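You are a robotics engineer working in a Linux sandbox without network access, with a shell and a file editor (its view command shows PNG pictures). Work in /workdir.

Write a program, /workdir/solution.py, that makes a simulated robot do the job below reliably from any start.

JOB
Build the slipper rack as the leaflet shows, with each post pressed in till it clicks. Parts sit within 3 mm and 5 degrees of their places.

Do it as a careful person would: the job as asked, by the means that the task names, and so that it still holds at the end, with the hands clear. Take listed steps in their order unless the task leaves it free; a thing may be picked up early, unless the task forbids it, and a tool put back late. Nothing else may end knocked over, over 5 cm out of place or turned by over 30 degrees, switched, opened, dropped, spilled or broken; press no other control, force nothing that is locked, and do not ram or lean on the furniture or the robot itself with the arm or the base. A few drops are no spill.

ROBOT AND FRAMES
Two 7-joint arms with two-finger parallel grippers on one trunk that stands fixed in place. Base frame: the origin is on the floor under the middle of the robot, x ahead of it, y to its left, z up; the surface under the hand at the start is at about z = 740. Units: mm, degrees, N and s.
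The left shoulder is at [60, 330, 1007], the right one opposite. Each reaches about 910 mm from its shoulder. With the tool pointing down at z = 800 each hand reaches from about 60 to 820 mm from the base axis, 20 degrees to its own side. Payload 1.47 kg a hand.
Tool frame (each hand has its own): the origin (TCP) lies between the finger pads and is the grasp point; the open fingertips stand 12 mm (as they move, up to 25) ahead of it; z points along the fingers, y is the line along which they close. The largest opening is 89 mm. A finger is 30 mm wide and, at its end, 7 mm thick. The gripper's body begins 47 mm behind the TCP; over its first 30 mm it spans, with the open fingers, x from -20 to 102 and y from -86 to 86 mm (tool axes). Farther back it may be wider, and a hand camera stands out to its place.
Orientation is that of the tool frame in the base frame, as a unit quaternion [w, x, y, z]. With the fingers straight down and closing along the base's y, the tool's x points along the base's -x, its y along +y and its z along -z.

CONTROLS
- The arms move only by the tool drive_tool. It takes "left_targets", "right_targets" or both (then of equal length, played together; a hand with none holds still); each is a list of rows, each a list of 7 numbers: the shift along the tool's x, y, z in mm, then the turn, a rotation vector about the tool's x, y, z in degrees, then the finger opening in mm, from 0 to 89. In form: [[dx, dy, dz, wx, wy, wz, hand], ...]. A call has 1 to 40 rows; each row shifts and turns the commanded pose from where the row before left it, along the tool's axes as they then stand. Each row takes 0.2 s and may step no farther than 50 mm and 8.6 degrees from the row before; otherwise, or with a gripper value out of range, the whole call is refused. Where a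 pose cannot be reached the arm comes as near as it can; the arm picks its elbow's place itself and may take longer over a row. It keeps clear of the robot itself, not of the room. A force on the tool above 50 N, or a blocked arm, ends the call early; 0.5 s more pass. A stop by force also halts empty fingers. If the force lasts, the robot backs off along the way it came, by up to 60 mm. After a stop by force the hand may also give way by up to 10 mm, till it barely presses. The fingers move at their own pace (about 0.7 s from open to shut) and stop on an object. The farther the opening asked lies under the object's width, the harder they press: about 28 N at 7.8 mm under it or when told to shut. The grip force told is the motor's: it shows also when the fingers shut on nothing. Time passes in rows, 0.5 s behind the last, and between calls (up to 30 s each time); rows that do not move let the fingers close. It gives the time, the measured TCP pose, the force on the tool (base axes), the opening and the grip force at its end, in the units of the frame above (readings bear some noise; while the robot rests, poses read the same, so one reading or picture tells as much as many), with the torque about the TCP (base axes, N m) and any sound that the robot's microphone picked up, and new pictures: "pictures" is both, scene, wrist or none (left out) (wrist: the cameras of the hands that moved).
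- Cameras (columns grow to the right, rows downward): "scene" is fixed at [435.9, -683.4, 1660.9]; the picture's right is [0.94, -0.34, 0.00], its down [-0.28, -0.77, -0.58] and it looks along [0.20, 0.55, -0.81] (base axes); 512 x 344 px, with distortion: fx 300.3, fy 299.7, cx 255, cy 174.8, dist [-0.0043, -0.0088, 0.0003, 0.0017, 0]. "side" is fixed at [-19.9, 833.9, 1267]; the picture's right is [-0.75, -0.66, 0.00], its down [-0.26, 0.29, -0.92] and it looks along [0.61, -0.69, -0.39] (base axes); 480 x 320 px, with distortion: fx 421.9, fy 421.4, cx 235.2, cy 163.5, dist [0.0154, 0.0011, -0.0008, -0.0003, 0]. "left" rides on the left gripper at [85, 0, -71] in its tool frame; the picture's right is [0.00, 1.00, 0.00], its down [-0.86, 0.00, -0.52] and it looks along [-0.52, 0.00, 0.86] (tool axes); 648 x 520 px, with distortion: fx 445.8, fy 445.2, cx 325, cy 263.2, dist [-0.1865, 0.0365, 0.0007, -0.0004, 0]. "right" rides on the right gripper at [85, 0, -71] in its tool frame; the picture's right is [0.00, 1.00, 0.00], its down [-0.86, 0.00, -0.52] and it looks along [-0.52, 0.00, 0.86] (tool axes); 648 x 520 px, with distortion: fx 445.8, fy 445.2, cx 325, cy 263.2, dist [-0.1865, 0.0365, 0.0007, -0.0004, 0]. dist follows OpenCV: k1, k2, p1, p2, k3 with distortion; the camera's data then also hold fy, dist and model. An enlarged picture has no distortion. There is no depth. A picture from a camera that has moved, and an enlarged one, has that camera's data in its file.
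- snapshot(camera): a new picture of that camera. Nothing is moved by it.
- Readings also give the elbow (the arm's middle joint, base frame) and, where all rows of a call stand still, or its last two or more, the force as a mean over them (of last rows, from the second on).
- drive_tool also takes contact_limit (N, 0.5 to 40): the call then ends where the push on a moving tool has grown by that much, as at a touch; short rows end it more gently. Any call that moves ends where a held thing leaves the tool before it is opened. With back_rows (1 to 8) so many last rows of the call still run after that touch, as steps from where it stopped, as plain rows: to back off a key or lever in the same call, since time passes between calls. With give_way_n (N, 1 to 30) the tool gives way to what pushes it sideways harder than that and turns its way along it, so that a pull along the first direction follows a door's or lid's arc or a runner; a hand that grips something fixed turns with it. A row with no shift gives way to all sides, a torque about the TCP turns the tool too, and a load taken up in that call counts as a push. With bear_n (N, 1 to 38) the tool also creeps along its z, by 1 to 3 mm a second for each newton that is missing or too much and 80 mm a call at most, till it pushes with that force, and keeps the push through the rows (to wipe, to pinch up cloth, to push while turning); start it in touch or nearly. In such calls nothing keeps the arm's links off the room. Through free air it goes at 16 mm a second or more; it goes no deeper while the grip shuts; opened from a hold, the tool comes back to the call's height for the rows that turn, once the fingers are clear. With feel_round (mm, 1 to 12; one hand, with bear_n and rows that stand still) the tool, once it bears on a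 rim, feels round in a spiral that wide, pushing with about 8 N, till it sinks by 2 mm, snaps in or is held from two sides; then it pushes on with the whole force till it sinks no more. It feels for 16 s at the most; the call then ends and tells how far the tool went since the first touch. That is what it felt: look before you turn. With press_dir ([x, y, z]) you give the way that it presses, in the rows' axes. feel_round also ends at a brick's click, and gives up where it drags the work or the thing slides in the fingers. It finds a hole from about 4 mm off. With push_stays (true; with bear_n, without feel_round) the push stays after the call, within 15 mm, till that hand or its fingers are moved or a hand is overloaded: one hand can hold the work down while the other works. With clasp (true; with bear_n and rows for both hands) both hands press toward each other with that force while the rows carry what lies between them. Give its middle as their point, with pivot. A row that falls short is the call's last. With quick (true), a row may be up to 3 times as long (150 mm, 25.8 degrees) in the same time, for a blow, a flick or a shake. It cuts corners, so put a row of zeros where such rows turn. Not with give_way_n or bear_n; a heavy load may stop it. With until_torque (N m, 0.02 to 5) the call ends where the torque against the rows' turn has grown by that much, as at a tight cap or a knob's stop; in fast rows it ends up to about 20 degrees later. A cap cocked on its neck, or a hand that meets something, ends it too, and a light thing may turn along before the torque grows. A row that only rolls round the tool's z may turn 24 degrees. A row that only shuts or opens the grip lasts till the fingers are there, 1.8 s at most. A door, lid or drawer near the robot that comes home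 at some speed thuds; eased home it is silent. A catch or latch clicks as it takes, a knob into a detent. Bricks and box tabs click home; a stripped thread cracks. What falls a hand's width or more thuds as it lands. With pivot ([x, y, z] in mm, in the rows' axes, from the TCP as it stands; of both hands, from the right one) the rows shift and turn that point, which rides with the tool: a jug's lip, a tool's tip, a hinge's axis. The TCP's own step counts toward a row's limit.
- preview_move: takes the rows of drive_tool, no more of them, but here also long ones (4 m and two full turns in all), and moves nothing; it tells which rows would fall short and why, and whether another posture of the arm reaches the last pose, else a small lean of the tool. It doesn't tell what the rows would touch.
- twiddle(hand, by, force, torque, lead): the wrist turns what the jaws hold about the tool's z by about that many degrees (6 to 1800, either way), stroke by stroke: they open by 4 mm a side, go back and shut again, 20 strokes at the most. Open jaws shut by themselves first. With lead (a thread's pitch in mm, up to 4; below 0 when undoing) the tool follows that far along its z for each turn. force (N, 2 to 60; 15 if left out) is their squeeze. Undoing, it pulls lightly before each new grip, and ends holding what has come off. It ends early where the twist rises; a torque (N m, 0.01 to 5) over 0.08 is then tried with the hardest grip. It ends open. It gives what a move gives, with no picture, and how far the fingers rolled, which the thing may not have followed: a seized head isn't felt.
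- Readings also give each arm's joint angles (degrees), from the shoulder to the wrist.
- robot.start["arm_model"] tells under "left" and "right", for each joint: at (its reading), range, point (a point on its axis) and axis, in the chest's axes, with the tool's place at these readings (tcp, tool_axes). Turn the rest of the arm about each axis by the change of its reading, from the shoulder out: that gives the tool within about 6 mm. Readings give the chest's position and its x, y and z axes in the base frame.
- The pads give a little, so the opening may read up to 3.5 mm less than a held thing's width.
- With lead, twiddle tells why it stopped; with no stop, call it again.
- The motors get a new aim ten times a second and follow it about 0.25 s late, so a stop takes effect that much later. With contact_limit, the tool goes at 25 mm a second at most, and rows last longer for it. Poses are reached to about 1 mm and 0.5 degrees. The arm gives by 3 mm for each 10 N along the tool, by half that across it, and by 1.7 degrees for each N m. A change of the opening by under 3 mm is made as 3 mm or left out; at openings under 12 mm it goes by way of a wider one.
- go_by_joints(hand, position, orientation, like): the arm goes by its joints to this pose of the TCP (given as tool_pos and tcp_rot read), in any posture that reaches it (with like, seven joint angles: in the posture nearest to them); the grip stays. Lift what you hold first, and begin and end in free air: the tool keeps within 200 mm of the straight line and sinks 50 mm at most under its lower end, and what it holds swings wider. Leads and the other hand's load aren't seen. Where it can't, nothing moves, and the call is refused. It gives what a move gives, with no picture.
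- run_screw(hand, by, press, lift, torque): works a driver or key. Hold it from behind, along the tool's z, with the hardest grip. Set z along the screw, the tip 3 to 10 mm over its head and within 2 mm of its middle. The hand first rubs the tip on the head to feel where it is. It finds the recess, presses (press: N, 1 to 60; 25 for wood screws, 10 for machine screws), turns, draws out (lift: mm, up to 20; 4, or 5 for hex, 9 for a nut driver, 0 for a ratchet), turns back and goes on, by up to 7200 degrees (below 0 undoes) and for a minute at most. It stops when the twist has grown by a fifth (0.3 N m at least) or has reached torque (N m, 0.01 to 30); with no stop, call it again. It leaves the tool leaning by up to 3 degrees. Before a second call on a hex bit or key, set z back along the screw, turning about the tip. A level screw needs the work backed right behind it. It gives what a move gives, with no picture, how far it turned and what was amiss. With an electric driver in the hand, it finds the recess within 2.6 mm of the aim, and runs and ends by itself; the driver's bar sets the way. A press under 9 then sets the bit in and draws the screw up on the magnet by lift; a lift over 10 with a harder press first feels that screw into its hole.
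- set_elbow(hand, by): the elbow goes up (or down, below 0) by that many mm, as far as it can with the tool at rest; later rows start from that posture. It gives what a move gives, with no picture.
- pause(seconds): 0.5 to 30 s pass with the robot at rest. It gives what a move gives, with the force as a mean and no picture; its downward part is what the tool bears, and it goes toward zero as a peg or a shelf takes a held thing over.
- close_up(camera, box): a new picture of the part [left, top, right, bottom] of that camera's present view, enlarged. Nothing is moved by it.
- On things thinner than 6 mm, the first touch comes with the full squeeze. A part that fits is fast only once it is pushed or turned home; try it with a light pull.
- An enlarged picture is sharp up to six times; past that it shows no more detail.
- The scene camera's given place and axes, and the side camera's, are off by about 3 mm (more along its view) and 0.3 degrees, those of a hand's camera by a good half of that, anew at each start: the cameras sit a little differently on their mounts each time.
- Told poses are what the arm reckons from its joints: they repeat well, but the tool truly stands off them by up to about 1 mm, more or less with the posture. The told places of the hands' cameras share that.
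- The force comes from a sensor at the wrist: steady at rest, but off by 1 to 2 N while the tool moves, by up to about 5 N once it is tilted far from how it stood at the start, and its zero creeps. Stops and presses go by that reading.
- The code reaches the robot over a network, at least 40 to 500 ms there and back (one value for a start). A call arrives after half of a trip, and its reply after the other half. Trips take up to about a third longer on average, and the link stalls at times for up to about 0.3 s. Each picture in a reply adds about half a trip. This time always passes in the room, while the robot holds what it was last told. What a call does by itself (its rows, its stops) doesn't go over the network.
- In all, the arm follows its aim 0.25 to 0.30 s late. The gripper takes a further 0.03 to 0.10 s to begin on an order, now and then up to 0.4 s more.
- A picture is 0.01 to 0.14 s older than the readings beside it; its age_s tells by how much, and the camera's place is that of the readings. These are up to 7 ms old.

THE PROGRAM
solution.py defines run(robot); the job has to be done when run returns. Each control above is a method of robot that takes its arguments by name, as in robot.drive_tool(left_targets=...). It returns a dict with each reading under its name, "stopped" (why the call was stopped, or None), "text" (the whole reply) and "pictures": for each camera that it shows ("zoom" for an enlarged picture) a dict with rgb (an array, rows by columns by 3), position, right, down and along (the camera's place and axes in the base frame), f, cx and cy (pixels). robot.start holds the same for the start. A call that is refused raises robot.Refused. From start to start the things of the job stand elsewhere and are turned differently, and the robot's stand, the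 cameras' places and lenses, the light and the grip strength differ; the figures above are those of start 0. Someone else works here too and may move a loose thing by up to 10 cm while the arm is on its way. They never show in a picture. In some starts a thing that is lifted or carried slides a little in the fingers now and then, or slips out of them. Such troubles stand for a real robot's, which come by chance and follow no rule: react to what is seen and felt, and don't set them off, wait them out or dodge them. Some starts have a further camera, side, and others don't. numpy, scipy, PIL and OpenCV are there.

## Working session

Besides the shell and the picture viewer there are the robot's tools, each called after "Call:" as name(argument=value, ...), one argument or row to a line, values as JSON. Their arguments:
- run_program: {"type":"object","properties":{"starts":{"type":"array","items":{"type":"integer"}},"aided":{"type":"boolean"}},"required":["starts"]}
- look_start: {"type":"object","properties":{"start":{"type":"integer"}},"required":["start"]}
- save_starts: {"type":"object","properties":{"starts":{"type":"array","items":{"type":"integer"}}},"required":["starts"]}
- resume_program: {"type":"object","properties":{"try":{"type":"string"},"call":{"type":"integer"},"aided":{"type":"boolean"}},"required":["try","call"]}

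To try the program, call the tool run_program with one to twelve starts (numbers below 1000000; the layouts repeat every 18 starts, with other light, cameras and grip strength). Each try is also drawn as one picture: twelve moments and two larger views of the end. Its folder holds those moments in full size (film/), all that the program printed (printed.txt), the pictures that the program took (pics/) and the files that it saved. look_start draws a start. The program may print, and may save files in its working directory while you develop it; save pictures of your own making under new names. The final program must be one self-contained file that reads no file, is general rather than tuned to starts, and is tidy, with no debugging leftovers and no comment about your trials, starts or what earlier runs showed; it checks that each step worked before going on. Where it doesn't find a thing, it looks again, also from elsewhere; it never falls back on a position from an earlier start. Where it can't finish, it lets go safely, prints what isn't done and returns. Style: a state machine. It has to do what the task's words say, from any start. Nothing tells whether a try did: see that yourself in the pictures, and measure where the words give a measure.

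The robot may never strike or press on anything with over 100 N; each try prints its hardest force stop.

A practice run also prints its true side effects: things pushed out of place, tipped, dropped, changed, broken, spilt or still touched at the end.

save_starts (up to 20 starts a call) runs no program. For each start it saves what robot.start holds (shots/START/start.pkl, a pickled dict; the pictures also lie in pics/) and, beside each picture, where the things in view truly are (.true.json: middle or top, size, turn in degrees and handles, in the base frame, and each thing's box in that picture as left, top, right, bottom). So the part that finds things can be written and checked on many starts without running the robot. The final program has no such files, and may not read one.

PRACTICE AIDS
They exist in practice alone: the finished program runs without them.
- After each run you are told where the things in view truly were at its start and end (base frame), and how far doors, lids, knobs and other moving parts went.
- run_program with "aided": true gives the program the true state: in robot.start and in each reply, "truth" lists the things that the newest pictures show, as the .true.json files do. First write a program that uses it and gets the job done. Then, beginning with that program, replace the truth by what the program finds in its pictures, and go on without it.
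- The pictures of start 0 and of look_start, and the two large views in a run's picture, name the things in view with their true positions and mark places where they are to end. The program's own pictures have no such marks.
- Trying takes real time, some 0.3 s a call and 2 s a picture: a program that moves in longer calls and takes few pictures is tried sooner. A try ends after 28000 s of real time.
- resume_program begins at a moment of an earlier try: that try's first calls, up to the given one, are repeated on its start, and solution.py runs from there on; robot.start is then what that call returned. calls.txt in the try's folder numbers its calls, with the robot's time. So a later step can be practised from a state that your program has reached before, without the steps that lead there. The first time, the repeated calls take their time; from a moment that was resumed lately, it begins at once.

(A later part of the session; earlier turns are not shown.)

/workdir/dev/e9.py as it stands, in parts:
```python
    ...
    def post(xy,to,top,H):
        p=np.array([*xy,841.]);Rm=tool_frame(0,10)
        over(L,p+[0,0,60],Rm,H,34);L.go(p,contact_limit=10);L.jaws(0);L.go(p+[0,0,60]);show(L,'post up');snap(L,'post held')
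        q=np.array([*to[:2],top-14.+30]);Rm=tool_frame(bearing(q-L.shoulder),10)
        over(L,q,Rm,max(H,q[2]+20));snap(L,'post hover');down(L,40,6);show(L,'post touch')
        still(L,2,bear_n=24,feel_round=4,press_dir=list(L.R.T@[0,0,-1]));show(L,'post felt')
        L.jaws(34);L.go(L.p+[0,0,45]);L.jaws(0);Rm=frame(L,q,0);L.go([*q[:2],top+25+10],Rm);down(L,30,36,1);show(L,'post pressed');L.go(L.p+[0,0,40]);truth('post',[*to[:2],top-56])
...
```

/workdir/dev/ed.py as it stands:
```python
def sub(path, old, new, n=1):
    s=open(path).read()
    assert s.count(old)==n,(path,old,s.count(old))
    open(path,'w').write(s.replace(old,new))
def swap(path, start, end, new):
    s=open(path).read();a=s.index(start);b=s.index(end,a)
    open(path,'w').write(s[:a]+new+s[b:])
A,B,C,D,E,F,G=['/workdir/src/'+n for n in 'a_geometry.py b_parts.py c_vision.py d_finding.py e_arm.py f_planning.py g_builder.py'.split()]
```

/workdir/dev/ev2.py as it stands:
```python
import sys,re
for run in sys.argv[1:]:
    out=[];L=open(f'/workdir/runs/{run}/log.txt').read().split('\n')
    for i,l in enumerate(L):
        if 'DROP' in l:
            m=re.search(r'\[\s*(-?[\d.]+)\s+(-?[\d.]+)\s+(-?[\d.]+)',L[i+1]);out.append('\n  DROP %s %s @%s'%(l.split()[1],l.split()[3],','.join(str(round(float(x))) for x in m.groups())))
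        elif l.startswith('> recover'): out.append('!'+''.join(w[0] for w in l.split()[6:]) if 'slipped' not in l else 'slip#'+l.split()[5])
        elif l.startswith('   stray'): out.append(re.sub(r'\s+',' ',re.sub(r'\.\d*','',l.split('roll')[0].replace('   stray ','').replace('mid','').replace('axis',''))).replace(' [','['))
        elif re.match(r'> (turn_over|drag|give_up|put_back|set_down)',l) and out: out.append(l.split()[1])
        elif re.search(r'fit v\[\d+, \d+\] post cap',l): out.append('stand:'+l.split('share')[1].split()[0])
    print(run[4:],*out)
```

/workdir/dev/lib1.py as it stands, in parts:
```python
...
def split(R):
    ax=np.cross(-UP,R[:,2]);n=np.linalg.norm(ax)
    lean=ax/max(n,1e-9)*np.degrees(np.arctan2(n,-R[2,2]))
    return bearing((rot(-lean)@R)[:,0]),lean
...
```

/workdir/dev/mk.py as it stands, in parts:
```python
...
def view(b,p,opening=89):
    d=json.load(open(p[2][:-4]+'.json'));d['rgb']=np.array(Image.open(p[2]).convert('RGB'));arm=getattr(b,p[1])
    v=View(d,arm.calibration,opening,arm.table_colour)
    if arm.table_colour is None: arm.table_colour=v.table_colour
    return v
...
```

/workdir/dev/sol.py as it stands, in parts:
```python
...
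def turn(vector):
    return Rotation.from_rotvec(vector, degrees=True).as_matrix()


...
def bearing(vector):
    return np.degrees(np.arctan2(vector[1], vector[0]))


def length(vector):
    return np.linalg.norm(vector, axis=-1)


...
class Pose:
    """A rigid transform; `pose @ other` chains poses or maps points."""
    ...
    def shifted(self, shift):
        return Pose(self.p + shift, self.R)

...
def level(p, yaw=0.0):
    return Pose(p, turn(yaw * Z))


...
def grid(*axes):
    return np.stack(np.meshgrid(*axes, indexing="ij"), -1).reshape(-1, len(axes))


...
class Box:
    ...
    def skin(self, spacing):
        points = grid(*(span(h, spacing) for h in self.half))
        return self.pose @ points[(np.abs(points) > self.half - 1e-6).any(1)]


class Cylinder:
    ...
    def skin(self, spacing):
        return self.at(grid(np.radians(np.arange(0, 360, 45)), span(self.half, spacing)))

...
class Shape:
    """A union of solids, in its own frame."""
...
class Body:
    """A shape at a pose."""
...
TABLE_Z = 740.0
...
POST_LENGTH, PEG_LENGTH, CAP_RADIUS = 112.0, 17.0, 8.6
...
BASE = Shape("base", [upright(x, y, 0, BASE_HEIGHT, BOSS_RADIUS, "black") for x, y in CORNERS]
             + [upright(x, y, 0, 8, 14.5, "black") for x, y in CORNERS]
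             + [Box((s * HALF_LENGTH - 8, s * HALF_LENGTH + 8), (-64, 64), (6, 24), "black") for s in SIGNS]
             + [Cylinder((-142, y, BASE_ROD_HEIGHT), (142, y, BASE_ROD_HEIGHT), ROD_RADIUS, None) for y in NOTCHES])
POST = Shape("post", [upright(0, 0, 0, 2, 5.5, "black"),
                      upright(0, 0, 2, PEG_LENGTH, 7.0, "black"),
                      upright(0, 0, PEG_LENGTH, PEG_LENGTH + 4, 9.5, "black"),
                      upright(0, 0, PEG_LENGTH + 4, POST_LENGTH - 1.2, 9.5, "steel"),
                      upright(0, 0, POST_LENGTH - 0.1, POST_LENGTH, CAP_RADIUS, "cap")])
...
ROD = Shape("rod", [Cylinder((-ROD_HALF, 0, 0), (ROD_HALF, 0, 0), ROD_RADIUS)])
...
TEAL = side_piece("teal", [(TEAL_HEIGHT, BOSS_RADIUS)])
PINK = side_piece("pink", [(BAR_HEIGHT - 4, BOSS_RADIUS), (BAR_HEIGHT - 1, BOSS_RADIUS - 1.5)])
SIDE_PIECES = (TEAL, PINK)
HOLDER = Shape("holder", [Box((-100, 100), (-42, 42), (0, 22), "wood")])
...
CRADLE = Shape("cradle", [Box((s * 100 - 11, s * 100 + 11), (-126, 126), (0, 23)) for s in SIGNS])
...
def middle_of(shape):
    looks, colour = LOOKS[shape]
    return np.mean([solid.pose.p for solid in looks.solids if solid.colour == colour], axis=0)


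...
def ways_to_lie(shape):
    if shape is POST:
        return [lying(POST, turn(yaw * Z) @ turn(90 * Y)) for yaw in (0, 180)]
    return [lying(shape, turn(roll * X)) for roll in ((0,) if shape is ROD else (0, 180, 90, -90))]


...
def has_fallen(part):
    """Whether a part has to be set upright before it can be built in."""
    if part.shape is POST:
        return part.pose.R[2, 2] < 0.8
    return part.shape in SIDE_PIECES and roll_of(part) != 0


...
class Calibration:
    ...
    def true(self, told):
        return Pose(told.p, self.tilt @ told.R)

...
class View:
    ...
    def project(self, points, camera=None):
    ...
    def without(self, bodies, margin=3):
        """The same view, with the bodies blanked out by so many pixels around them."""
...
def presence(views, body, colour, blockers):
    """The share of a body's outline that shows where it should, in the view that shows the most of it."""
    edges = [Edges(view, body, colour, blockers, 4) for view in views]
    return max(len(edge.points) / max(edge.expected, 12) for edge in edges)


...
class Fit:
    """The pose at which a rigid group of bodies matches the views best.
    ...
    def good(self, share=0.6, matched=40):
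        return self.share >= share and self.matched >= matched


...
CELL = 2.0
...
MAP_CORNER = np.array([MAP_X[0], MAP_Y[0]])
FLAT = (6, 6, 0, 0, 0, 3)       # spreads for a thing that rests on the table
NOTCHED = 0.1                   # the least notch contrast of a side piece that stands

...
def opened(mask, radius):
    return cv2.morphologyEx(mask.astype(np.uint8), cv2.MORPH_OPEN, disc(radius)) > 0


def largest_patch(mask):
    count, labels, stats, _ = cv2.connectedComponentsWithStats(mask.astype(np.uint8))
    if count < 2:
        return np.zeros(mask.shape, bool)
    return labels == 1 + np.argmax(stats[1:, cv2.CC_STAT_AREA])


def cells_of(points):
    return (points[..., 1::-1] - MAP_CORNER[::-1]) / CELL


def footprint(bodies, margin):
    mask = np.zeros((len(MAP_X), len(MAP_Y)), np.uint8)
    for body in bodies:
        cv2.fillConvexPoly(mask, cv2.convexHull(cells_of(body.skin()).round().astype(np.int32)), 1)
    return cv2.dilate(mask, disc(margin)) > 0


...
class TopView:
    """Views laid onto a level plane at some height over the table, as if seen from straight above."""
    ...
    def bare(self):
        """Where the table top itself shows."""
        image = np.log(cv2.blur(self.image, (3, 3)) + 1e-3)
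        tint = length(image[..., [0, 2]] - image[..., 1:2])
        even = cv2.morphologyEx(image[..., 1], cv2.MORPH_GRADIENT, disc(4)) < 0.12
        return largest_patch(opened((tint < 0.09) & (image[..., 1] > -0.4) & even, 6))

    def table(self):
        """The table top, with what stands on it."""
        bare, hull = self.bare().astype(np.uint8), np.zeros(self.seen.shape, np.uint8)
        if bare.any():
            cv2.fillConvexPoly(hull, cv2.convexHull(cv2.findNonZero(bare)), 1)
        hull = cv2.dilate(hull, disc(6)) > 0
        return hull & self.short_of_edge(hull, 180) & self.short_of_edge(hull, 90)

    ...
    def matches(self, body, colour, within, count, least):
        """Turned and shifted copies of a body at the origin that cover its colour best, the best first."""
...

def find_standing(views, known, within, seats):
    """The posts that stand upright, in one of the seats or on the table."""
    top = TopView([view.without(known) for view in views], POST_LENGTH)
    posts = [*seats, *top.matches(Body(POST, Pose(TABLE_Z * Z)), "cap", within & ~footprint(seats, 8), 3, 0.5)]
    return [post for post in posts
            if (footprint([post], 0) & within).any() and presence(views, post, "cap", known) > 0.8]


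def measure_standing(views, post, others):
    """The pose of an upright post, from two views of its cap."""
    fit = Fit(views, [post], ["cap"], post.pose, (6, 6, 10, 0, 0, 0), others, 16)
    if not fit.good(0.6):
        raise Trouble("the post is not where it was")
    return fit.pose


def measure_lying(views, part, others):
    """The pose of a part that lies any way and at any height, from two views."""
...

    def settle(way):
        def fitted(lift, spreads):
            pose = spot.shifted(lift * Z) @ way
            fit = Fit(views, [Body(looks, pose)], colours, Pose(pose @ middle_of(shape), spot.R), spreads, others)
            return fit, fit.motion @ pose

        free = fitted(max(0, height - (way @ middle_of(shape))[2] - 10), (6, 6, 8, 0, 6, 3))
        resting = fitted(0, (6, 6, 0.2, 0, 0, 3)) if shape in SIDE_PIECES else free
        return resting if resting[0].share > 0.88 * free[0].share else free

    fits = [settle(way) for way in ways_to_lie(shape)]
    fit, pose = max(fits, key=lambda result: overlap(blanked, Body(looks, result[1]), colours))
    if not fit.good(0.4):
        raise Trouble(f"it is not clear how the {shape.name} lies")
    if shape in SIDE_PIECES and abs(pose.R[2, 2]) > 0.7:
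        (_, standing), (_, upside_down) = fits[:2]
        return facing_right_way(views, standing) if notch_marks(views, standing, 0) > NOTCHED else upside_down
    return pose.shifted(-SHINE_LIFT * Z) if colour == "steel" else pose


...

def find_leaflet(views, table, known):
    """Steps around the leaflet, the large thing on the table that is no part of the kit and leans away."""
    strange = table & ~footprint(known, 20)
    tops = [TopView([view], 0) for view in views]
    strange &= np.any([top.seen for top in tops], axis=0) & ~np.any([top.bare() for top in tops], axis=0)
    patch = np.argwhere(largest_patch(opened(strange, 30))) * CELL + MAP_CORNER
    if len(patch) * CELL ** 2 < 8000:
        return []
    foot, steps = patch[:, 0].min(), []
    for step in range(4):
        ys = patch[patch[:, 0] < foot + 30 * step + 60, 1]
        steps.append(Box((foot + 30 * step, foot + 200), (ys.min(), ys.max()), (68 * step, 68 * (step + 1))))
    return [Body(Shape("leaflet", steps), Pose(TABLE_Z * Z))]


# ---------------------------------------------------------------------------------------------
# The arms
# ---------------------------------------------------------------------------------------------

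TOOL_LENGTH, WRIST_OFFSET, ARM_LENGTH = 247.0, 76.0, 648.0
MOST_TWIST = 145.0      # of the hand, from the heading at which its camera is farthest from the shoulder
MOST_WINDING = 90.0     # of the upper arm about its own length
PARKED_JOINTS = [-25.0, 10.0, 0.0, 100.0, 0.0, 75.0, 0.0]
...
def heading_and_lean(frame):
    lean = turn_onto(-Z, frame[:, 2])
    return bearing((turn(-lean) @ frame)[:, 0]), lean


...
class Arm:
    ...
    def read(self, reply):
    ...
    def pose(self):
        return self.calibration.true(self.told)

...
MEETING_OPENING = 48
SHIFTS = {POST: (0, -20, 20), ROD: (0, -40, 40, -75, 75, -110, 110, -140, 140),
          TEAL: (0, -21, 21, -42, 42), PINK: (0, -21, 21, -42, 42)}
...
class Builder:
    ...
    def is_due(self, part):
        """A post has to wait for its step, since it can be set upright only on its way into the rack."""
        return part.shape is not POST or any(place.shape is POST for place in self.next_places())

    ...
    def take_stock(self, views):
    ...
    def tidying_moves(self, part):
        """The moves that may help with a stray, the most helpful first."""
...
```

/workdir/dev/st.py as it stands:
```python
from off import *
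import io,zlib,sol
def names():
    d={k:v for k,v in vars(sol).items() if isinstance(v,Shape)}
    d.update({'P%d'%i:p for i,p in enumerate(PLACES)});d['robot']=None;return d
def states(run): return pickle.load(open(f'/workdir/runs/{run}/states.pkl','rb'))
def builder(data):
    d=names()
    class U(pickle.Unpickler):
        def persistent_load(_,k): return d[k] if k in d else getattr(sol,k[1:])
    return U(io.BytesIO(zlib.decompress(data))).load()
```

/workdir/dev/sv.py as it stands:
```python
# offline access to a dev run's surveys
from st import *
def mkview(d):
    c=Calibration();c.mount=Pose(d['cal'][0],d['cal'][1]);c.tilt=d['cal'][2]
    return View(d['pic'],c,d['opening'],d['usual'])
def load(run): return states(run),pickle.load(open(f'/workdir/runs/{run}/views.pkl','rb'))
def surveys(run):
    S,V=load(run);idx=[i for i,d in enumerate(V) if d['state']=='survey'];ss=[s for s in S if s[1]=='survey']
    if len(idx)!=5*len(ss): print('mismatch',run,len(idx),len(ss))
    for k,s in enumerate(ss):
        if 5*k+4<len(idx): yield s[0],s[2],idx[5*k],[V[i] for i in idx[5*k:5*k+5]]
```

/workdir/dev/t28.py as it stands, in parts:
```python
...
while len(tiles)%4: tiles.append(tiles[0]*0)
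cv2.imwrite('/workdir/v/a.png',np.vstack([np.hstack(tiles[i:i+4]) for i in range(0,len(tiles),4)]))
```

```bash
cd /workdir/dev && python - <<'EOF'
from ed import *
swap(D,'def find_standing(','def measure_standing(','''def shows_cap(view, post, blockers):
    """Whether a view shows the round cap of an upright post, and not just some other shine."""
    return presence([view], post, "cap", blockers) > 0.8 and Fit(
        [view], [post], ["cap"], post.pose, (3, 3, 0, 0, 0, 0), blockers, 4).good(0.75, 16)


def find_standing(views, known, within, seats):
    """The posts that stand upright, in one of the seats or on the table."""
    top = TopView([view.without(known) for view in views], POST_LENGTH)
    posts = [*seats, *top.matches(Body(POST, Pose(TABLE_Z * Z)), "cap", within & ~footprint(seats, 8), 5, 0.5)]
    return [post for post in posts
            if (footprint([post], 0) & within).any() and any(shows_cap(view, post, known) for view in views)]


''')
EOF
python ev2.py 049_start204 049_start205 049_start208 | cut -c1-1500; grep -n "^> \|fit v\|stray\|eye raised" ../runs/049_start204/log.txt | awk -F: '$1>190' | grep -A3 "> tidy" | head -50 | cut -c1-200
```

```text
start204 
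  DROP post align @504,78,992 slip#121 stand:0.00 !tpinwiw !iinchtpl !iinchtpl stand:0.00 !tpinwiw !iinchtpl !iinchtpl post[ 809 -102 731][-1 -9 0]  !iinchtpl stand:0.00 !tpinwiw !iinchtpl !iinchtpl post[812 -96 751][-1 -9 -0]  set_down post[613 -67 750][ 0 10 0]  turn_over 
  DROP post grasp @722,221,882 slip#450 
  DROP teal align @468,112,904 slip#522 teal[465 64 773][10 0 -0]  set_down teal[620 507 765][-5 8 0 ]  turn_over put_back set_down teal[620 510 756][-5 8 0 ] 
start205 
  DROP post align @590,-32,993 slip#80 !iinchtpl !iinchtpl post[552 -45 763][ 3 -9 2]  post[553 -44 762][ 3 -9 1]  post[552 -43 762][ 3 -9 1]  
  DROP post align @695,348,962 slip#229 post[739 379 769][-5 8 0 ]  !tpinwiw !tpinwiw post[552 -43 761][ 3 -9 1]  post[733 389 770 ][-5 8 0]  
  DROP post align @687,344,962 slip#311 post[734 390 770][-5 8 0]  set_down post[572 591 751][-4 8 0]  turn_over post[552 -43 760][ 3 -9 1]  post[745 319 769][ 4 -9 0]  post[552 -42 762][ 3 -9 1]  post[550 -43 767][ 2 -9 3]  !ttinwiw teal[655 557 757][-0 10 0 ]  !iinchtpl post[745 319 770][ 4 -9 0]  !iinchtpl !iinchtpl !apintbs post[745 319 769][ 4 -9 0]  !tpinwiw post[745 319 769][ 4 -9 0]  !tpinwiw !tpinwiw post[745 319 769][ 4 -9 0]  !tpinwiw !iinchtpl !tpinwiw post[745 319 769][ 4 -9 0]  post[744 319 770 ][ 4 -9 0]  post[744 319 769][ 4 -9 0]  turn_over drag !npcbttip !iinchtpl !tpinwiw !iinchtpl !tpinwiw !tpinwiw !tpinwiw post[551 -44 785][ 2 -9 2]  set_down post[553 -41 766][ 3 -9 2]  set_down post[549 -30 763][ 2 -8 3]  set_down post[548 -25 763][-2 9 -2]  !iinchtpl !tpinwiw !tpinwiw !tpinwiw post[550 -44 775][ 2 -9 2]  set_down post[548 -23 763][ 2 -9 2]  set_down !iinchtpl rod[ 623 -184 761][10 -0 -0]  post[543 -9 759][ 2 -9 2]  set_down !iinchtpl rod[ 622 -143 761][10 0 -0]  !iinchtpl !iinchtpl !tpinwiw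 post[551 -41 776][ 2 -8 4]  set_down post[551 -32 766 ][ 2 -9 2]  set_down post[549 -32 765][ 3 -9 3]  set_down post[550 -29 763][ 3 -8 3]  !iinchtpl !tpinwiw !iinchtpl !tpinwiw !tpinwiw !tpinwiw !tpinwiw !iinchtpl !iinchtpl !tpinwiw !tpinwiw !iinchtpl !tpinwiw post[552 -41 786][ 2 -9 3]  drag !npcbttip !iinchtpl !tpinwiw !tpinwiw !tbintbs give_up
start208 slip#76 stand:0.00 !tpinwiw post[727 229 749][ 9 -1 0]  set_down post[671 601 750 ][ 6 -7 0]  turn_over 
  DROP post align @494,25,909 slip#177 post[530 11 747][ -0 -10 0]  slip#209 post[788 204 749][-1 -9 0]  turn_over post[530 10 749][ -0 -10 0]  
  DROP post align @616,303,962 slip#277 stand:0.14 !tpinwiw stand:0.12 !tpinwiw post[532 9 758][-0 10 -0]  post[510 432 749][-9 -3 0]  turn_over post[534 10 749][ 0 -10 0]  
  DROP post insert @439,251,871 post[530 9 752][ -0 -10 -0]  post[534 9 748][ 0 -10 0]  post[534 9 748][ 0 -10 0]  post[534 9 751][ 0 -10 0]  set_down post[531 10 750][ -0 -10 0]  post[534 10 751 ][ 0 -10 0]  set_down post[530 9 755][ -0 -10 -0]  post[534 10 751][ 0 -10 0]  set_down post[534 9 751][ 0 -10 0]  post[534 10 750][ 0 -10 0]  set_down post[531 10 752][ -0 -10 0]  post[534 10 753 ][ 0 -10 0]  set_down post[530 9 754][ -0 -10 -0]  post[535 10 751][ 0 -10 0]  set_down post[530 9 754][ -0 -10 -0]  post[534 10 751][ 0 -10 0]  set_down post[530 9 755][ -0 -10 -0]  post[534 10 752][ 0 -10 0]  set_down post[530 9 755][ -0 -10 -0]  post[534 10 751][ 0 -10 0]  set_down post[531 11 750][ -0 -10 0]  post[534 10 751][ 0 -10 0]  !iinchtpl !iinchtpl !tpinwiw !iinchtpl !iinchtpl !tpinwiw !tpinwiw !iinchtpl !tpinwiw post[531 9 751][ -0 -10 -0]  !iinchtpl !tpinwiw !tpinwiw !iinchtpl stand:0.25 !tpinwiw !tpinwiw !iinchtpl !iinchtpl !tpinwiw !iinchtpl !iinchtpl !tpinwiw !iinchtpl stand:0.17 !tpinwiw !tpinwiw !iinchtpl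 !iinchtpl give_up
203:> tidy t 344.9 call 137
208:   fit v[35, 36] post cap [0. 0. 0. 0. 0. 0. 0.] share 0.00 n 0 [750. -50. 740.] h60.0 l0.0
209:> recover t 361.1 call 141 the post is not where it was
210:> withdraw t 361.1 call 141
--
234:> tidy t 395.7 call 156
239:   eye raised 61
240:   fit v[42, 43] post steel+black [ 0.5 -1.2  8.3  0.  -8.1  1.7  0.5] share 0.31 n 36 [920.7 -89.1 757.8] h10.7 l8.1
241:   fit v[42, 43] post steel+black [  2.   -1.3  10.    0.  -11.    1.4   0.6] share 0.31 n 36 [922.1 -88.9 759.5] h10.4 l11.0
--
269:> tidy t 451.1 call 177
275:   fit v[49, 50] post steel+black [ -0.1  -0.8 -18.9   0.    0.5  -0.3  -0.3] share 0.18 n 38 [ 808.8 -114.2  730.6] h80.7 l0.5
276:   fit v[49, 50] post steel+black [  0.2  -0.8 -18.9   0.    0.5  -0.3  -0.3] share 0.31 n 39 [ 808.8 -114.   730.6] h80.7 l0.5
277:> recover t 467.6 call 182 it is not clear how the post lies
--
304:> tidy t 507.4 call 199
314:   fit v[56, 57] post cap [0. 0. 0. 0. 0. 0. 0.] share 0.00 n 0 [750. -52. 740.] h60.0 l0.0
315:> recover t 534.6 call 208 the post is not where it was
316:> withdraw t 534.6 call 208
--
340:> tidy t 569.3 call 223
346:   eye raised 60
347:   fit v[63, 64] post steel+black [-1.3 -0.6 10.4  0.  -8.1  2.1  0.8] share 0.34 n 39 [918.8 -88.8 759.9] h11.1 l8.1
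348:   fit v[63, 64] post steel+black [ 0.1 -0.6 13.2  0.  -9.3  2.   0.7] share 0.43 n 38 [920.2 -88.6 762.7] h11.0 l9.3
--
377:> tidy t 629.8 call 246
382:   eye raised 59
383:   fit v[70, 71] post steel+black [-1.1 -0.8 12.5  0.  -6.5 -0.7  0.9] share 0.33 n 37 [945. -89. 762.] h8.3 l6.5
384:   fit v[70, 71] post steel+black [ -3.8  -0.7  14.7   0.  -11.3  -0.7   0.8] share 0.52 n 34 [942.4 -89.3 764.2] h8.3 l11.3
--
411:> tidy t 688.2 call 266
418:   fit v[77, 78] post steel+black [ -0.4  -0.  -15.4   0.    0.6  -0.3  -0.5] share 0.25 n 48 [ 810.  -102.4  734.1] h80.7 l0.6
419:   fit v[77, 78] post steel+black [ -0.3   0.  -14.5   0.    0.5  -0.3  -0.6] share 0.49 n 49 [ 809.9 -102.2  735. ] h80.7 l0.5
420:   stray post mid [ 809.9 -102.2  731.5] axis [-1.6 -9.9  0.1] roll 0 notch 0.04
--
456:> tidy t 756.4 call 296
461:   eye raised 14
462:   fit v[82, 83] post steel+black [  0.4  -0.  -16.2   0.    0.6  -0.2  -0.1] share 0.20 n 42 [ 808.1 -115.6  733.3] h80.8 l0.6
463:   fit v[82, 83] post steel+black [  0.6   0.  -16.    0.    0.6  -0.2  -0.2] share 0.33 n 44 [ 808.1 -115.4  733.5] h80.8 l0.6
--
490:> tidy t 803.4 call 316
497:   fit v[89, 90] post cap [0. 0. 0. 0. 0. 0. 0.] share 0.00 n 0 [750. -52. 740.] h60.0 l0.0
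498:> recover t 821.2 call 322 the post is not where it was
499:> withdraw t 821.2 call 322
--
524:> tidy t 858.5 call 338
531:   eye raised 58
532:   fit v[96, 97] post steel+black [-0.9 -0.8 12.2  0.  -7.6  1.9  0.9] share 0.34 n 40 [919.2 -89.  761.7] h11.0 l7.6
533:   fit v[96, 97] post steel+black [ 3.4 -0.6 12.5  0.  -5.9  2.   0.7] share 0.41 n 36 [923.5 -88.1 762. ] h11.0 l5.9
--
```

```bash
cd /workdir/dev && cat > t30.py <<'EOF'
from sv import *
tiles=[]
for spec in sys.argv[1:]:
    run,idx=spec.split(':');V=pickle.load(open(f'/workdir/runs/{run}/views.pkl','rb'))
    for i in idx.split(','):
        im=V[int(i)]['pic']['rgb'][:,:,::-1].copy();cv2.putText(im,run[-3:]+' '+i,(3,18),0,.6,(0,255,255),2);tiles.append(im)
while len(tiles)%2: tiles.append(tiles[0]*0)
cv2.imwrite('/workdir/v/a.png',np.vstack([np.hstack(tiles[i:i+2]) for i in range(0,len(tiles),2)]))
EOF
grep -n "fit v\[[0-9]*, " ../runs/049_start205/log.txt | head -8 | cut -c1-150; python t30.py 049_start204:49,50 049_start205:$(grep -m5 -o "fit v\[[0-9]*, [0-9]*" ../runs/049_start205/log.txt | tail -1 | sed 's/fit v\[//; s/ //')
```

```text
152:   fit v[29, 30] post steel+black [-3.1 -0.8 12.6  0.   7.6  2.6  0.1] share 0.25 n 62 [553.8 -44.7 764.6] h110.6 l7.6
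153:   fit v[29, 30] post steel+black [-2.9 -1.3 10.9  0.   9.5  1.9  0.1] share 0.38 n 78 [554.2 -44.4 762.9] h110.0 l9.5
205:   fit v[36, 37] post steel+black [ 6.   0.7 -0.3  0.   0.6 -2.9  0.2] share 0.13 n 8 [931.9 248.  749.2] h171.1 l0.6
206:   fit v[36, 37] post steel+black [ 5.9  0.7 -0.3  0.   1.1 -2.9  0.2] share 0.09 n 8 [932.  247.9 749.2] h171.1 l1.1
241:   fit v[43, 44] post steel+black [-1.6 -0.1 15.5  0.  11.4  4.4  0.3] share 0.34 n 82 [552.5 -45.5 767.5] h109.4 l11.4
242:   fit v[43, 44] post steel+black [-1.7 -0.3 14.7  0.  12.4  4.   0.4] share 0.40 n 78 [552.8 -45.6 766.7] h109.1 l12.4
284:   fit v[48, 49] post steel+black [-2.9 -1.4  6.3  0.   1.3 -1.5  0.1] share 0.30 n 47 [554.1 -44.4 758.3] h103.5 l1.3
285:   fit v[48, 49] post steel+black [-2.9 -0.4 14.2  0.   8.8  4.5 -0.4] share 0.42 n 69 [553.1 -44.7 766.2] h109.5 l8.8
```

View /workdir/v/a.png

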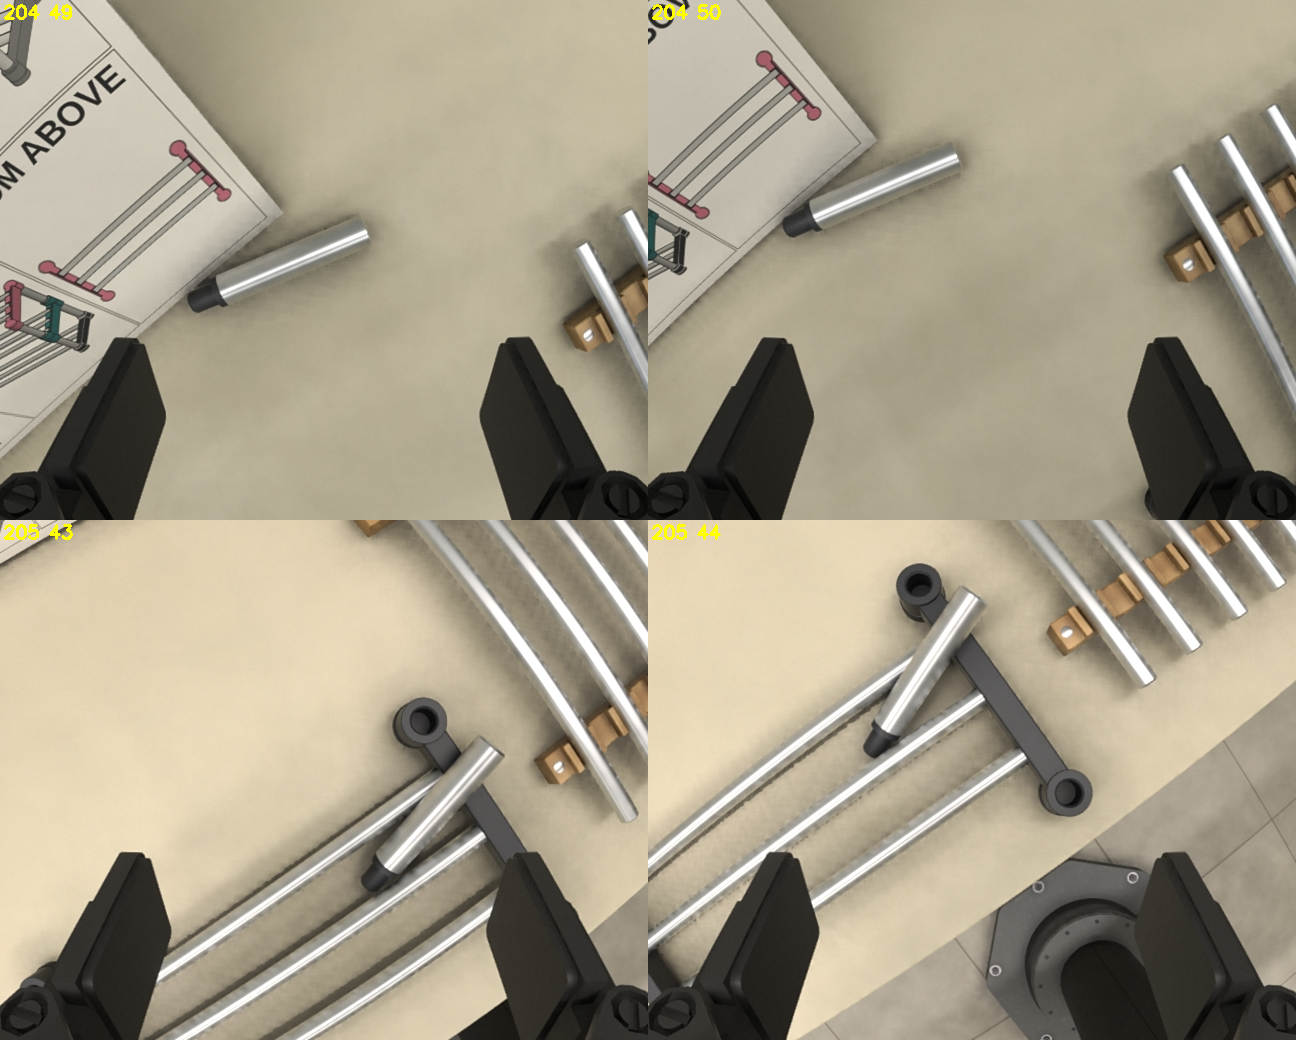

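```bash
cd /workdir/dev && cat > t31.py <<'EOF'
from sv import *
import sol
SH={'post':POST,'rod':ROD,'teal':TEAL,'pink':PINK,'base':BASE,'holder':HOLDER,'cradle':CRADLE}
def case(V,i):
    vs=[mkview(V[i]),mkview(V[i+1])]
    B=[Body(SH[n],Pose(p,R)) for n,p,R,*_ in V[i]['bodies']]
    c=(vs[0].camera.p+vs[1].camera.p)/2
    part=min((b for b in B if b.shape is POST and has_fallen(b)),key=lambda b:length((b.pose@middle_of(POST)-c)[:2]))
    return vs,part,[b for b in B if b is not part and b.shape not in(HOLDER,CRADLE)]
if __name__=='__main__':
  ov=sol.overlap
  def spy(views,body,colours):
    r=ov(views,body,colours);print('      iou %.2f'%r,(body.pose@middle_of(POST)).round(1),'tilt %.0f yaw %.0f'%(np.degrees(np.arcsin(body.pose.R[2,2])),bearing(body.pose.R[:,2])));return r
  if sys.argv[1]=='-v': sol.overlap=spy;sys.argv.pop(1)
  for spec in sys.argv[1:]:
    run,idx=spec.split(':');V=pickle.load(open(f'/workdir/runs/{run}/views.pkl','rb'))
    for i in map(int,idx.split(',')):
        t=time.time()
        try:
            p=measure_lying(*case(V,i));print(run[-3:],i,(p@middle_of(POST)).round(1),'tilt %.0f yaw %.0f'%(np.degrees(np.arcsin(p.R[2,2])),bearing(p.R[:,2])),'%.1fs'%(time.time()-t))
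        except Trouble as e: print(run[-3:],i,e)
EOF
for r in 200 201 202 203 204 205 206 207 208 209 210 211; do echo -n "049_start$r:"; grep -B1 "stray post" ../runs/049_start$r/log.txt | grep -o "fit v\[[0-9]*" | sed 's/fit v\[//' | head -7 | paste -sd,; done; python t31.py -v 049_start205:29,43,48
```

```text
049_start200:35,37,51,53,60
049_start201:78
049_start202:46,77,79
049_start203:
049_start204:77,110,112
049_start205:43,48,53,62,78,80,89
049_start206:36,38,48,50
049_start207:
049_start208:36,38,48,57,60,83,85
049_start209:66,68,75
049_start210:
049_start211:
      iou 0.40 [553.8 -44.7 764.6] tilt -8 yaw 111
      iou 0.58 [554.2 -44.4 762.9] tilt 10 yaw -70
205 29 it is not clear how the post lies
      iou 0.46 [552.5 -45.5 767.5] tilt -11 yaw 109
      iou 0.61 [552.8 -45.6 766.7] tilt 12 yaw -71
205 43 [552.8 -45.6 763.2] tilt 12 yaw -71 3.6s
      iou 0.41 [554.1 -44.4 758.3] tilt -1 yaw 103
      iou 0.62 [553.1 -44.7 766.2] tilt 9 yaw -70
205 48 [553.1 -44.7 762.7] tilt 9 yaw -70 3.9s
```

```bash
cd /workdir/dev && python t31.py 049_start200:35,37,51,53,60 049_start201:78 049_start202:46,77,79 049_start204:49,77,110,112 049_start206:36,38,48,50 049_start208:36,38,48,57 049_start209:66,68,75 049_start205:53,62,78 > /tmp/old.txt 2>&1; python - <<'EOF'
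from ed import *
swap(D,'    def settle(way):','    fit, pose = max(fits','''    def settle(way, tilt):
        middle = way @ middle_of(shape)

        def fitted(lift, spreads):
            frame = Pose(spot @ middle + lift * Z, spot.R)
            pose = frame @ Pose(R=turn(tilt * Y)) @ way.shifted(-middle)
            fit = Fit(views, [Body(looks, pose)], colours, frame, spreads, others)
            return fit, fit.motion @ pose

        free = fitted(max(abs(tilt), height - middle[2] - 10), (6, 6, 8, 0, 6, 3))
        resting = fitted(0, (6, 6, 0.2, 0, 0, 3)) if shape in SIDE_PIECES else free
        return resting if resting[0].share > 0.88 * free[0].share else free

    fits = [settle(way, tilt) for way in ways_to_lie(shape) for tilt in ((0, -18, 18) if shape is POST else (0,))]
''')
EOF
python t31.py -v 049_start205:29,43,48; python t31.py 049_start200:35,37,51,53,60 049_start201:78 049_start202:46,77,79 049_start204:49,77,110,112 049_start206:36,38,48,50 049_start208:36,38,48,57 049_start209:66,68,75 049_start205:53,62,78 > /tmp/new.txt 2>&1; paste /tmp/old.txt /tmp/new.txt | cut -c1-140
```

```text
      iou 0.40 [553.8 -44.7 764.6] tilt -8 yaw 111
      iou 0.41 [552.4 -46.  767. ] tilt 8 yaw 105
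      iou 0.38 [551.2 -44.2 773.8] tilt -20 yaw 107
      iou 0.58 [554.2 -44.4 762.9] tilt 10 yaw -70
      iou 0.56 [553.  -45.5 762.4] tilt -1 yaw -71
      iou 0.58 [551.  -43.5 773.4] tilt 21 yaw -73
205 29 [551.  -43.5 769.9] tilt 21 yaw -73 3.5s
      iou 0.46 [552.5 -45.5 767.5] tilt -11 yaw 109
      iou 0.46 [551.7 -45.4 767.7] tilt 6 yaw 104
      iou 0.42 [550.7 -44.2 773.7] tilt -21 yaw 107
      iou 0.61 [552.8 -45.6 766.7] tilt 12 yaw -71
      iou 0.46 [552.3 -44.9 770.5] tilt -11 yaw -77
      iou 0.58 [550.6 -44.2 773.5] tilt 22 yaw -74
205 43 [552.8 -45.6 763.2] tilt 12 yaw -71 3.5s
      iou 0.41 [554.1 -44.4 758.3] tilt -1 yaw 103
      iou 0.44 [553.  -45.5 768.3] tilt 12 yaw 106
      iou 0.42 [551.9 -44.1 774. ] tilt -18 yaw 107
      iou 0.62 [553.1 -44.7 766.2] tilt 9 yaw -70
      iou 0.58 [551.8 -45.4 761.8] tilt -3 yaw -73
      iou 0.60 [550.9 -43.2 772. ] tilt 22 yaw -73
205 48 [553.1 -44.7 762.7] tilt 9 yaw -70 4.4s
200 35 [665.    5.9 750.5] tilt -0 yaw 8 2.3s	200 35 [664.8   5.6 749.4] tilt 3 yaw 8 3.2s
200 37 [513.8 594.1 750.8] tilt 4 yaw -45 3.9s	200 37 [513.8 594.  750.8] tilt 4 yaw -45 3.1s
200 51 [526.7 541.8 750.3] tilt 4 yaw -56 4.4s	200 51 [526.7 541.8 750.2] tilt 3 yaw -56 3.3s
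200 53 [514.4 594.9 749.9] tilt 4 yaw -45 2.9s	200 53 [514.4 594.8 749.9] tilt 4 yaw -45 3.2s
200 60 [506.8 598.6 749.9] tilt 4 yaw -43 3.4s	200 60 [506.8 598.6 749.9] tilt 4 yaw -43 3.3s
201 78 [575.8 730.8 750.5] tilt 3 yaw 146 2.8s	201 78 [575.8 730.8 750.5] tilt 3 yaw 146 3.2s
202 46 [717.1  42.1 751.4] tilt 2 yaw -116 2.2s	202 46 [717.1  42.1 751.4] tilt 2 yaw -116 3.0s
202 77 [795.6 271.  758. ] tilt -6 yaw 0 3.1s	202 77 [795.6 271.  758. ] tilt -6 yaw 0 3.0s
202 79 [540.6 510.7 749.9] tilt 3 yaw -69 2.6s	202 79 [540.6 510.7 749.9] tilt 3 yaw -69 3.0s
204 49 [811.6 -97.2 751.9] tilt 5 yaw -99 2.3s	204 49 [811.6 -97.2 751.9] tilt 5 yaw -99 2.9s
204 77 [811.8 -97.4 749.4] tilt 3 yaw -99 2.1s	204 77 [811.7 -97.2 750. ] tilt 3 yaw -99 3.1s
204 110 [812.  -96.6 750.9] tilt 6 yaw -99 3.6s	204 110 [811.8 -97.1 749.6] tilt 3 yaw -99 3.0s
204 112 [613.7 -67.6 750.5] tilt 3 yaw 89 2.0s	204 112 [613.7 -67.6 750.5] tilt 3 yaw 89 2.8s
206 36 [ 656.3 -147.   744.5] tilt -2 yaw -110 2.2s	206 36 [ 656.9 -147.5  754.4] tilt 8 yaw -109 3.3s
206 38 [691.   20.4 750.2] tilt 3 yaw 60 3.3s	206 38 [691.   20.4 750.2] tilt 3 yaw 60 2.9s
206 48 [693.1 123.8 760.9] tilt -13 yaw -32 2.7s	206 48 [692.8 123.6 760.4] tilt -8 yaw -32 3.0s
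206 50 [591.9 541.7 750.6] tilt 3 yaw -68 3.0s	206 50 [591.9 541.7 750.6] tilt 3 yaw -68 3.1s
208 36 [727.8 229.7 749.8] tilt 3 yaw -8 3.1s	208 36 [727.8 229.7 750. ] tilt 3 yaw -8 3.2s
208 38 [671.6 601.6 750. ] tilt 3 yaw -51 3.0s	208 38 [671.6 601.6 750. ] tilt 3 yaw -51 3.0s
208 48 [530.8  11.1 747.4] tilt 3 yaw -92 2.9s	208 48 [532.7  10.8 757.9] tilt 11 yaw -91 3.6s
208 57 [788.2 204.2 749.8] tilt 3 yaw -98 2.5s	208 57 [788.2 204.2 749.9] tilt 3 yaw -98 3.1s
209 66 [601.9 237.8 750. ] tilt 0 yaw -135 3.4s	209 66 [601.9 237.6 750.3] tilt -1 yaw -134 4.1s
209 68 [588.5 539.  751. ] tilt 3 yaw -68 2.3s	209 68 [588.5 538.9 751.2] tilt 2 yaw -68 2.8s
209 75 [661.7 557.5 750.4] tilt 3 yaw -72 2.5s	209 75 [661.7 557.5 750.4] tilt 3 yaw -72 2.9s
205 53 [552.6 -43.5 762.5] tilt 10 yaw -70 5.0s	205 53 [552.6 -43.5 762.5] tilt 10 yaw -70 3.9s
205 62 [739.8 379.1 769.9] tilt 0 yaw 122 3.8s	205 62 [740.1 378.7 770.3] tilt -1 yaw 122 3.7s
205 78 [552.8 -43.8 761.6] tilt 9 yaw -70 5.0s	205 78 [552.8 -43.8 761.6] tilt 9 yaw -70 4.2s
```

```bash
cd /workdir/dev && python - <<'EOF'
from ed import *
sub(F,'POST: (0, -20, 20),','POST: (0, -20, 20, -38, 38),')
EOF
cat > t32.py <<'EOF'
from t31 import *
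S,V=load('049_start205')
st=[s for s in S if s[1]=='tidy']
for n,idx in((0,29),(2,43)):
    b=builder(st[n][2]);part=b.strays[0]
    part.pose=measure_lying(*case(V,idx));print(part.pose@middle_of(POST),part.pose.R[:,2],b.is_due(part))
    t=time.time()
    for k,m in enumerate(b.tidying_moves(part)):
        if m:
            g=part.pose@m.grasp;print(k,m.arm.side,g.p,heading_and_lean(g.R),m.hold.p,m.pull,time.time()-t);break
        print(k,None,time.time()-t)
EOF
python t32.py
```

```text
[550.98 -43.52 769.94] [ 0.27 -0.89  0.36] True
0 left [555.4  -58.21 795.91] (np.float64(106.76944592325799), array([-9.57, -2.89,  0.  ])) [84.24  0.   35.83] [0. 0. 0.] 2.3306384086608887
[552.75 -45.61 763.17] [ 0.32 -0.92  0.22] True
0 None 2.5867249965667725
1 left [564.89 -80.68 790.35] (np.float64(-70.90614465659264), array([ 0., -0.,  0.])) [-101.46    0.     41.37] [0. 0. 0.] 4.9179136753082275
```

```bash
cd /workdir/dev && cat > t33.py <<'EOF'
from sv import *
tiles=[]
for run in sys.argv[1:]:
    c,data,i,ds=next(surveys(run))
    b=builder(data);V=[mkview(d) for d in ds];b.take_stock(V)
    im=(np.clip(TopView(V,0).image[:,:,::-1]*170,0,255)).astype(np.uint8).copy()
    for f in b.fixtures[2:]:
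        for s in f.shape.solids:
            pts=cells_of(f.pose@s.skin(40.0)).round().astype(np.int32);cv2.polylines(im,[cv2.convexHull(pts)],True,(0,0,255),1)
    im=im[150:,100:650][::-1,::-1].copy();cv2.putText(im,run[-3:],(3,14),0,.5,(0,255,255),1);tiles.append(im)
while len(tiles)%3: tiles.append(tiles[0]*0)
cv2.imwrite('/workdir/v/a.png',np.vstack([np.hstack(tiles[i:i+3]) for i in range(0,len(tiles),3)]))
EOF
python t33.py 049_start2{00,01,02,03,04,05,06,07,08,09,10,11}; python - <<'EOF'
import json,glob
for s in range(18):
    for f in glob.glob(f'/workdir/shots/{s}/pics/*scene*.true.json'):
        for t in json.load(open(f))['things']:
            if 'leaf' in t['name'] or 'sheet' in t['name']: print(s,{k:v for k,v in t.items() if k not in('box','name')})
EOF
```

```text
(no output)
```

View /workdir/v/a.png

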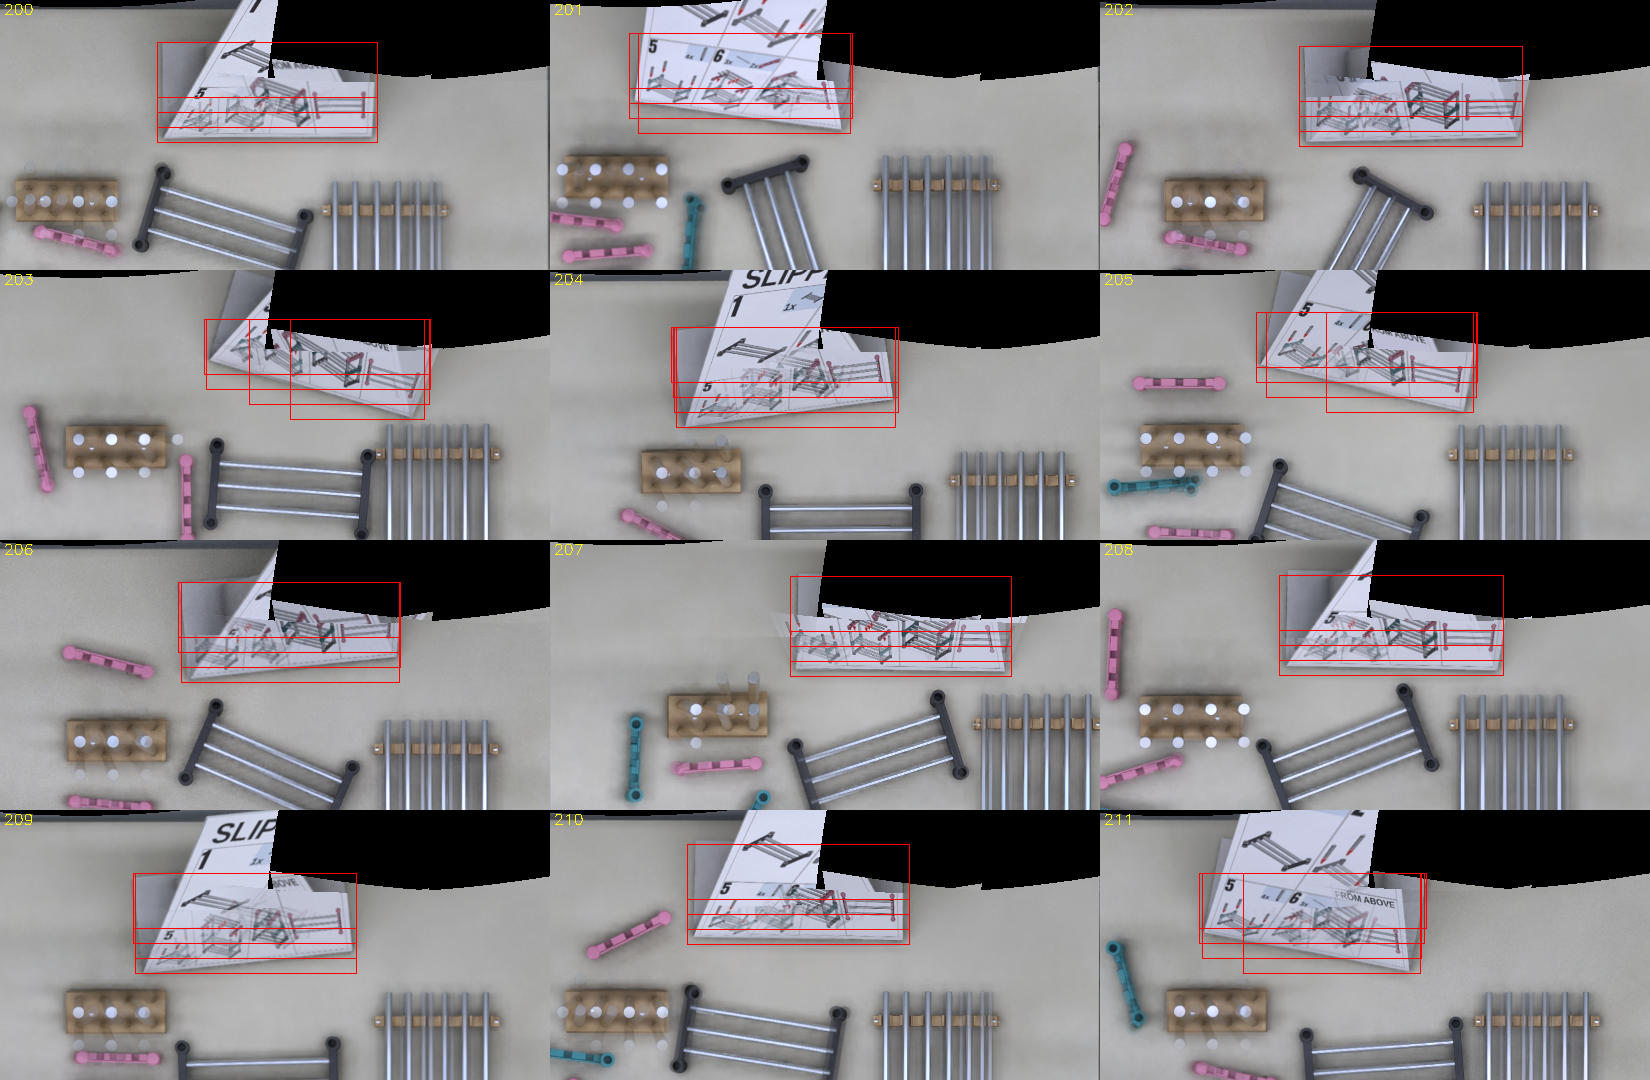

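```bash
cd /workdir/dev && python - <<'EOF'
from ed import *
s=open(D).read();a=s.index('def find_leaflet(')
open(D,'w').write(s[:a]+'''def find_leaflet(views, table, known):
    """The leaflet and its stand: the large thing on the table that is no part of the kit and leans away."""
    strange = table & ~footprint(known, 20)
    tops = [TopView([view], 0) for view in views]
    strange &= np.any([top.seen for top in tops], axis=0) & ~np.any([top.bare() for top in tops], axis=0)
    patch = np.argwhere(largest_patch(opened(strange, 30))) * CELL + MAP_CORNER
    if len(patch) * CELL ** 2 < 8000:
        return []

    def along_foot(yaw, depth):
        """The patch's points so near to its foot, in the axes of a leaflet that is turned so."""
        points = patch @ turn(yaw * Z)[:2, :2]
        return points[points[:, 0] < points[:, 0].min() + depth]

    yaw = max(range(-30, 31), key=lambda yaw: len(along_foot(yaw, 16)))
    xs, ys = along_foot(yaw, 70).T
    foot, width = level(TABLE_Z * Z, yaw) @ Pose(xs.min() * X), (ys.min(), ys.max())
    return [Body(Shape("leaflet", [Box((0, 16), width, (0, 305))]), foot @ Pose(R=turn(LEAFLET_LEAN * Y))),
            Body(Shape("leaflet", [Box((0, 200), width, (0, 8))]), foot)]


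''')
sub(D,"NOTCHED = 0.1 ","LEAFLET_LEAN = 22.0             # a little less than it truly leans back\nNOTCHED = 0.1 ")
EOF
cat > t34.py <<'EOF'
from sv import *
tiles=[]
for run in sys.argv[1:]:
    c,data,i,ds=next(surveys(run))
    b=builder(data);V=[mkview(d) for d in ds];b.take_stock(V)
    f=b.fixtures[2];s=f.shape.solids[0];lo,hi=s.pose.p-s.half,s.pose.p+s.half
    print(run,f.pose.p.round(),round(bearing(b.fixtures[3].pose.R[:,0])),'w',hi[1]-lo[1])
    v=V[4];im=v.rgb[:,:,::-1].copy()
    for y in (lo[1],hi[1]):
        cv2.polylines(im,[v.project(f.pose@grid([0],[y],np.arange(0,306,15))).round().astype(np.int32)],False,(0,0,255),1)
    for z in (0,305): cv2.polylines(im,[v.project(f.pose@grid([0],np.linspace(lo[1],hi[1],20),[z])).round().astype(np.int32)],False,(0,0,255),1)
    im=im[:400,248:];cv2.putText(im,run[-3:],(3,14),0,.5,(0,255,255),1);tiles.append(im)
while len(tiles)%4: tiles.append(tiles[0]*0)
cv2.imwrite('/workdir/v/a.png',np.vstack([np.hstack(tiles[i:i+4]) for i in range(0,len(tiles),4)]))
EOF
python t34.py 049_start2{00,01,02,03,04,05,06,07,08,09,10,11}
```

```text
049_start200 [814.   0. 740.] 0 w 440.0
049_start201 [ 812. -114.  740.] -8 w 445.7705262394579
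049_start202 [807.  14. 740.] 1 w 446.7697875487401
049_start203 [ 785. -240.  740.] -17 w 448.9513818357949
049_start204 [805.  85. 740.] 6 w 447.83942933957246
049_start205 [ 798. -184.  740.] -13 w 444.4719093338031
049_start206 [821.  86. 740.] 6 w 442.29041182043346
049_start207 [830. -14. 740.] -1 w 442.31663420074517
049_start208 [831. -15. 740.] -1 w 448.5600540618055
049_start209 [786.  69. 740.] 5 w 445.3730896359158
049_start210 [827. -29. 740.] -2 w 444.63691411074353
049_start211 [ 745. -145.  740.] -11 w 447.12551593396597
```

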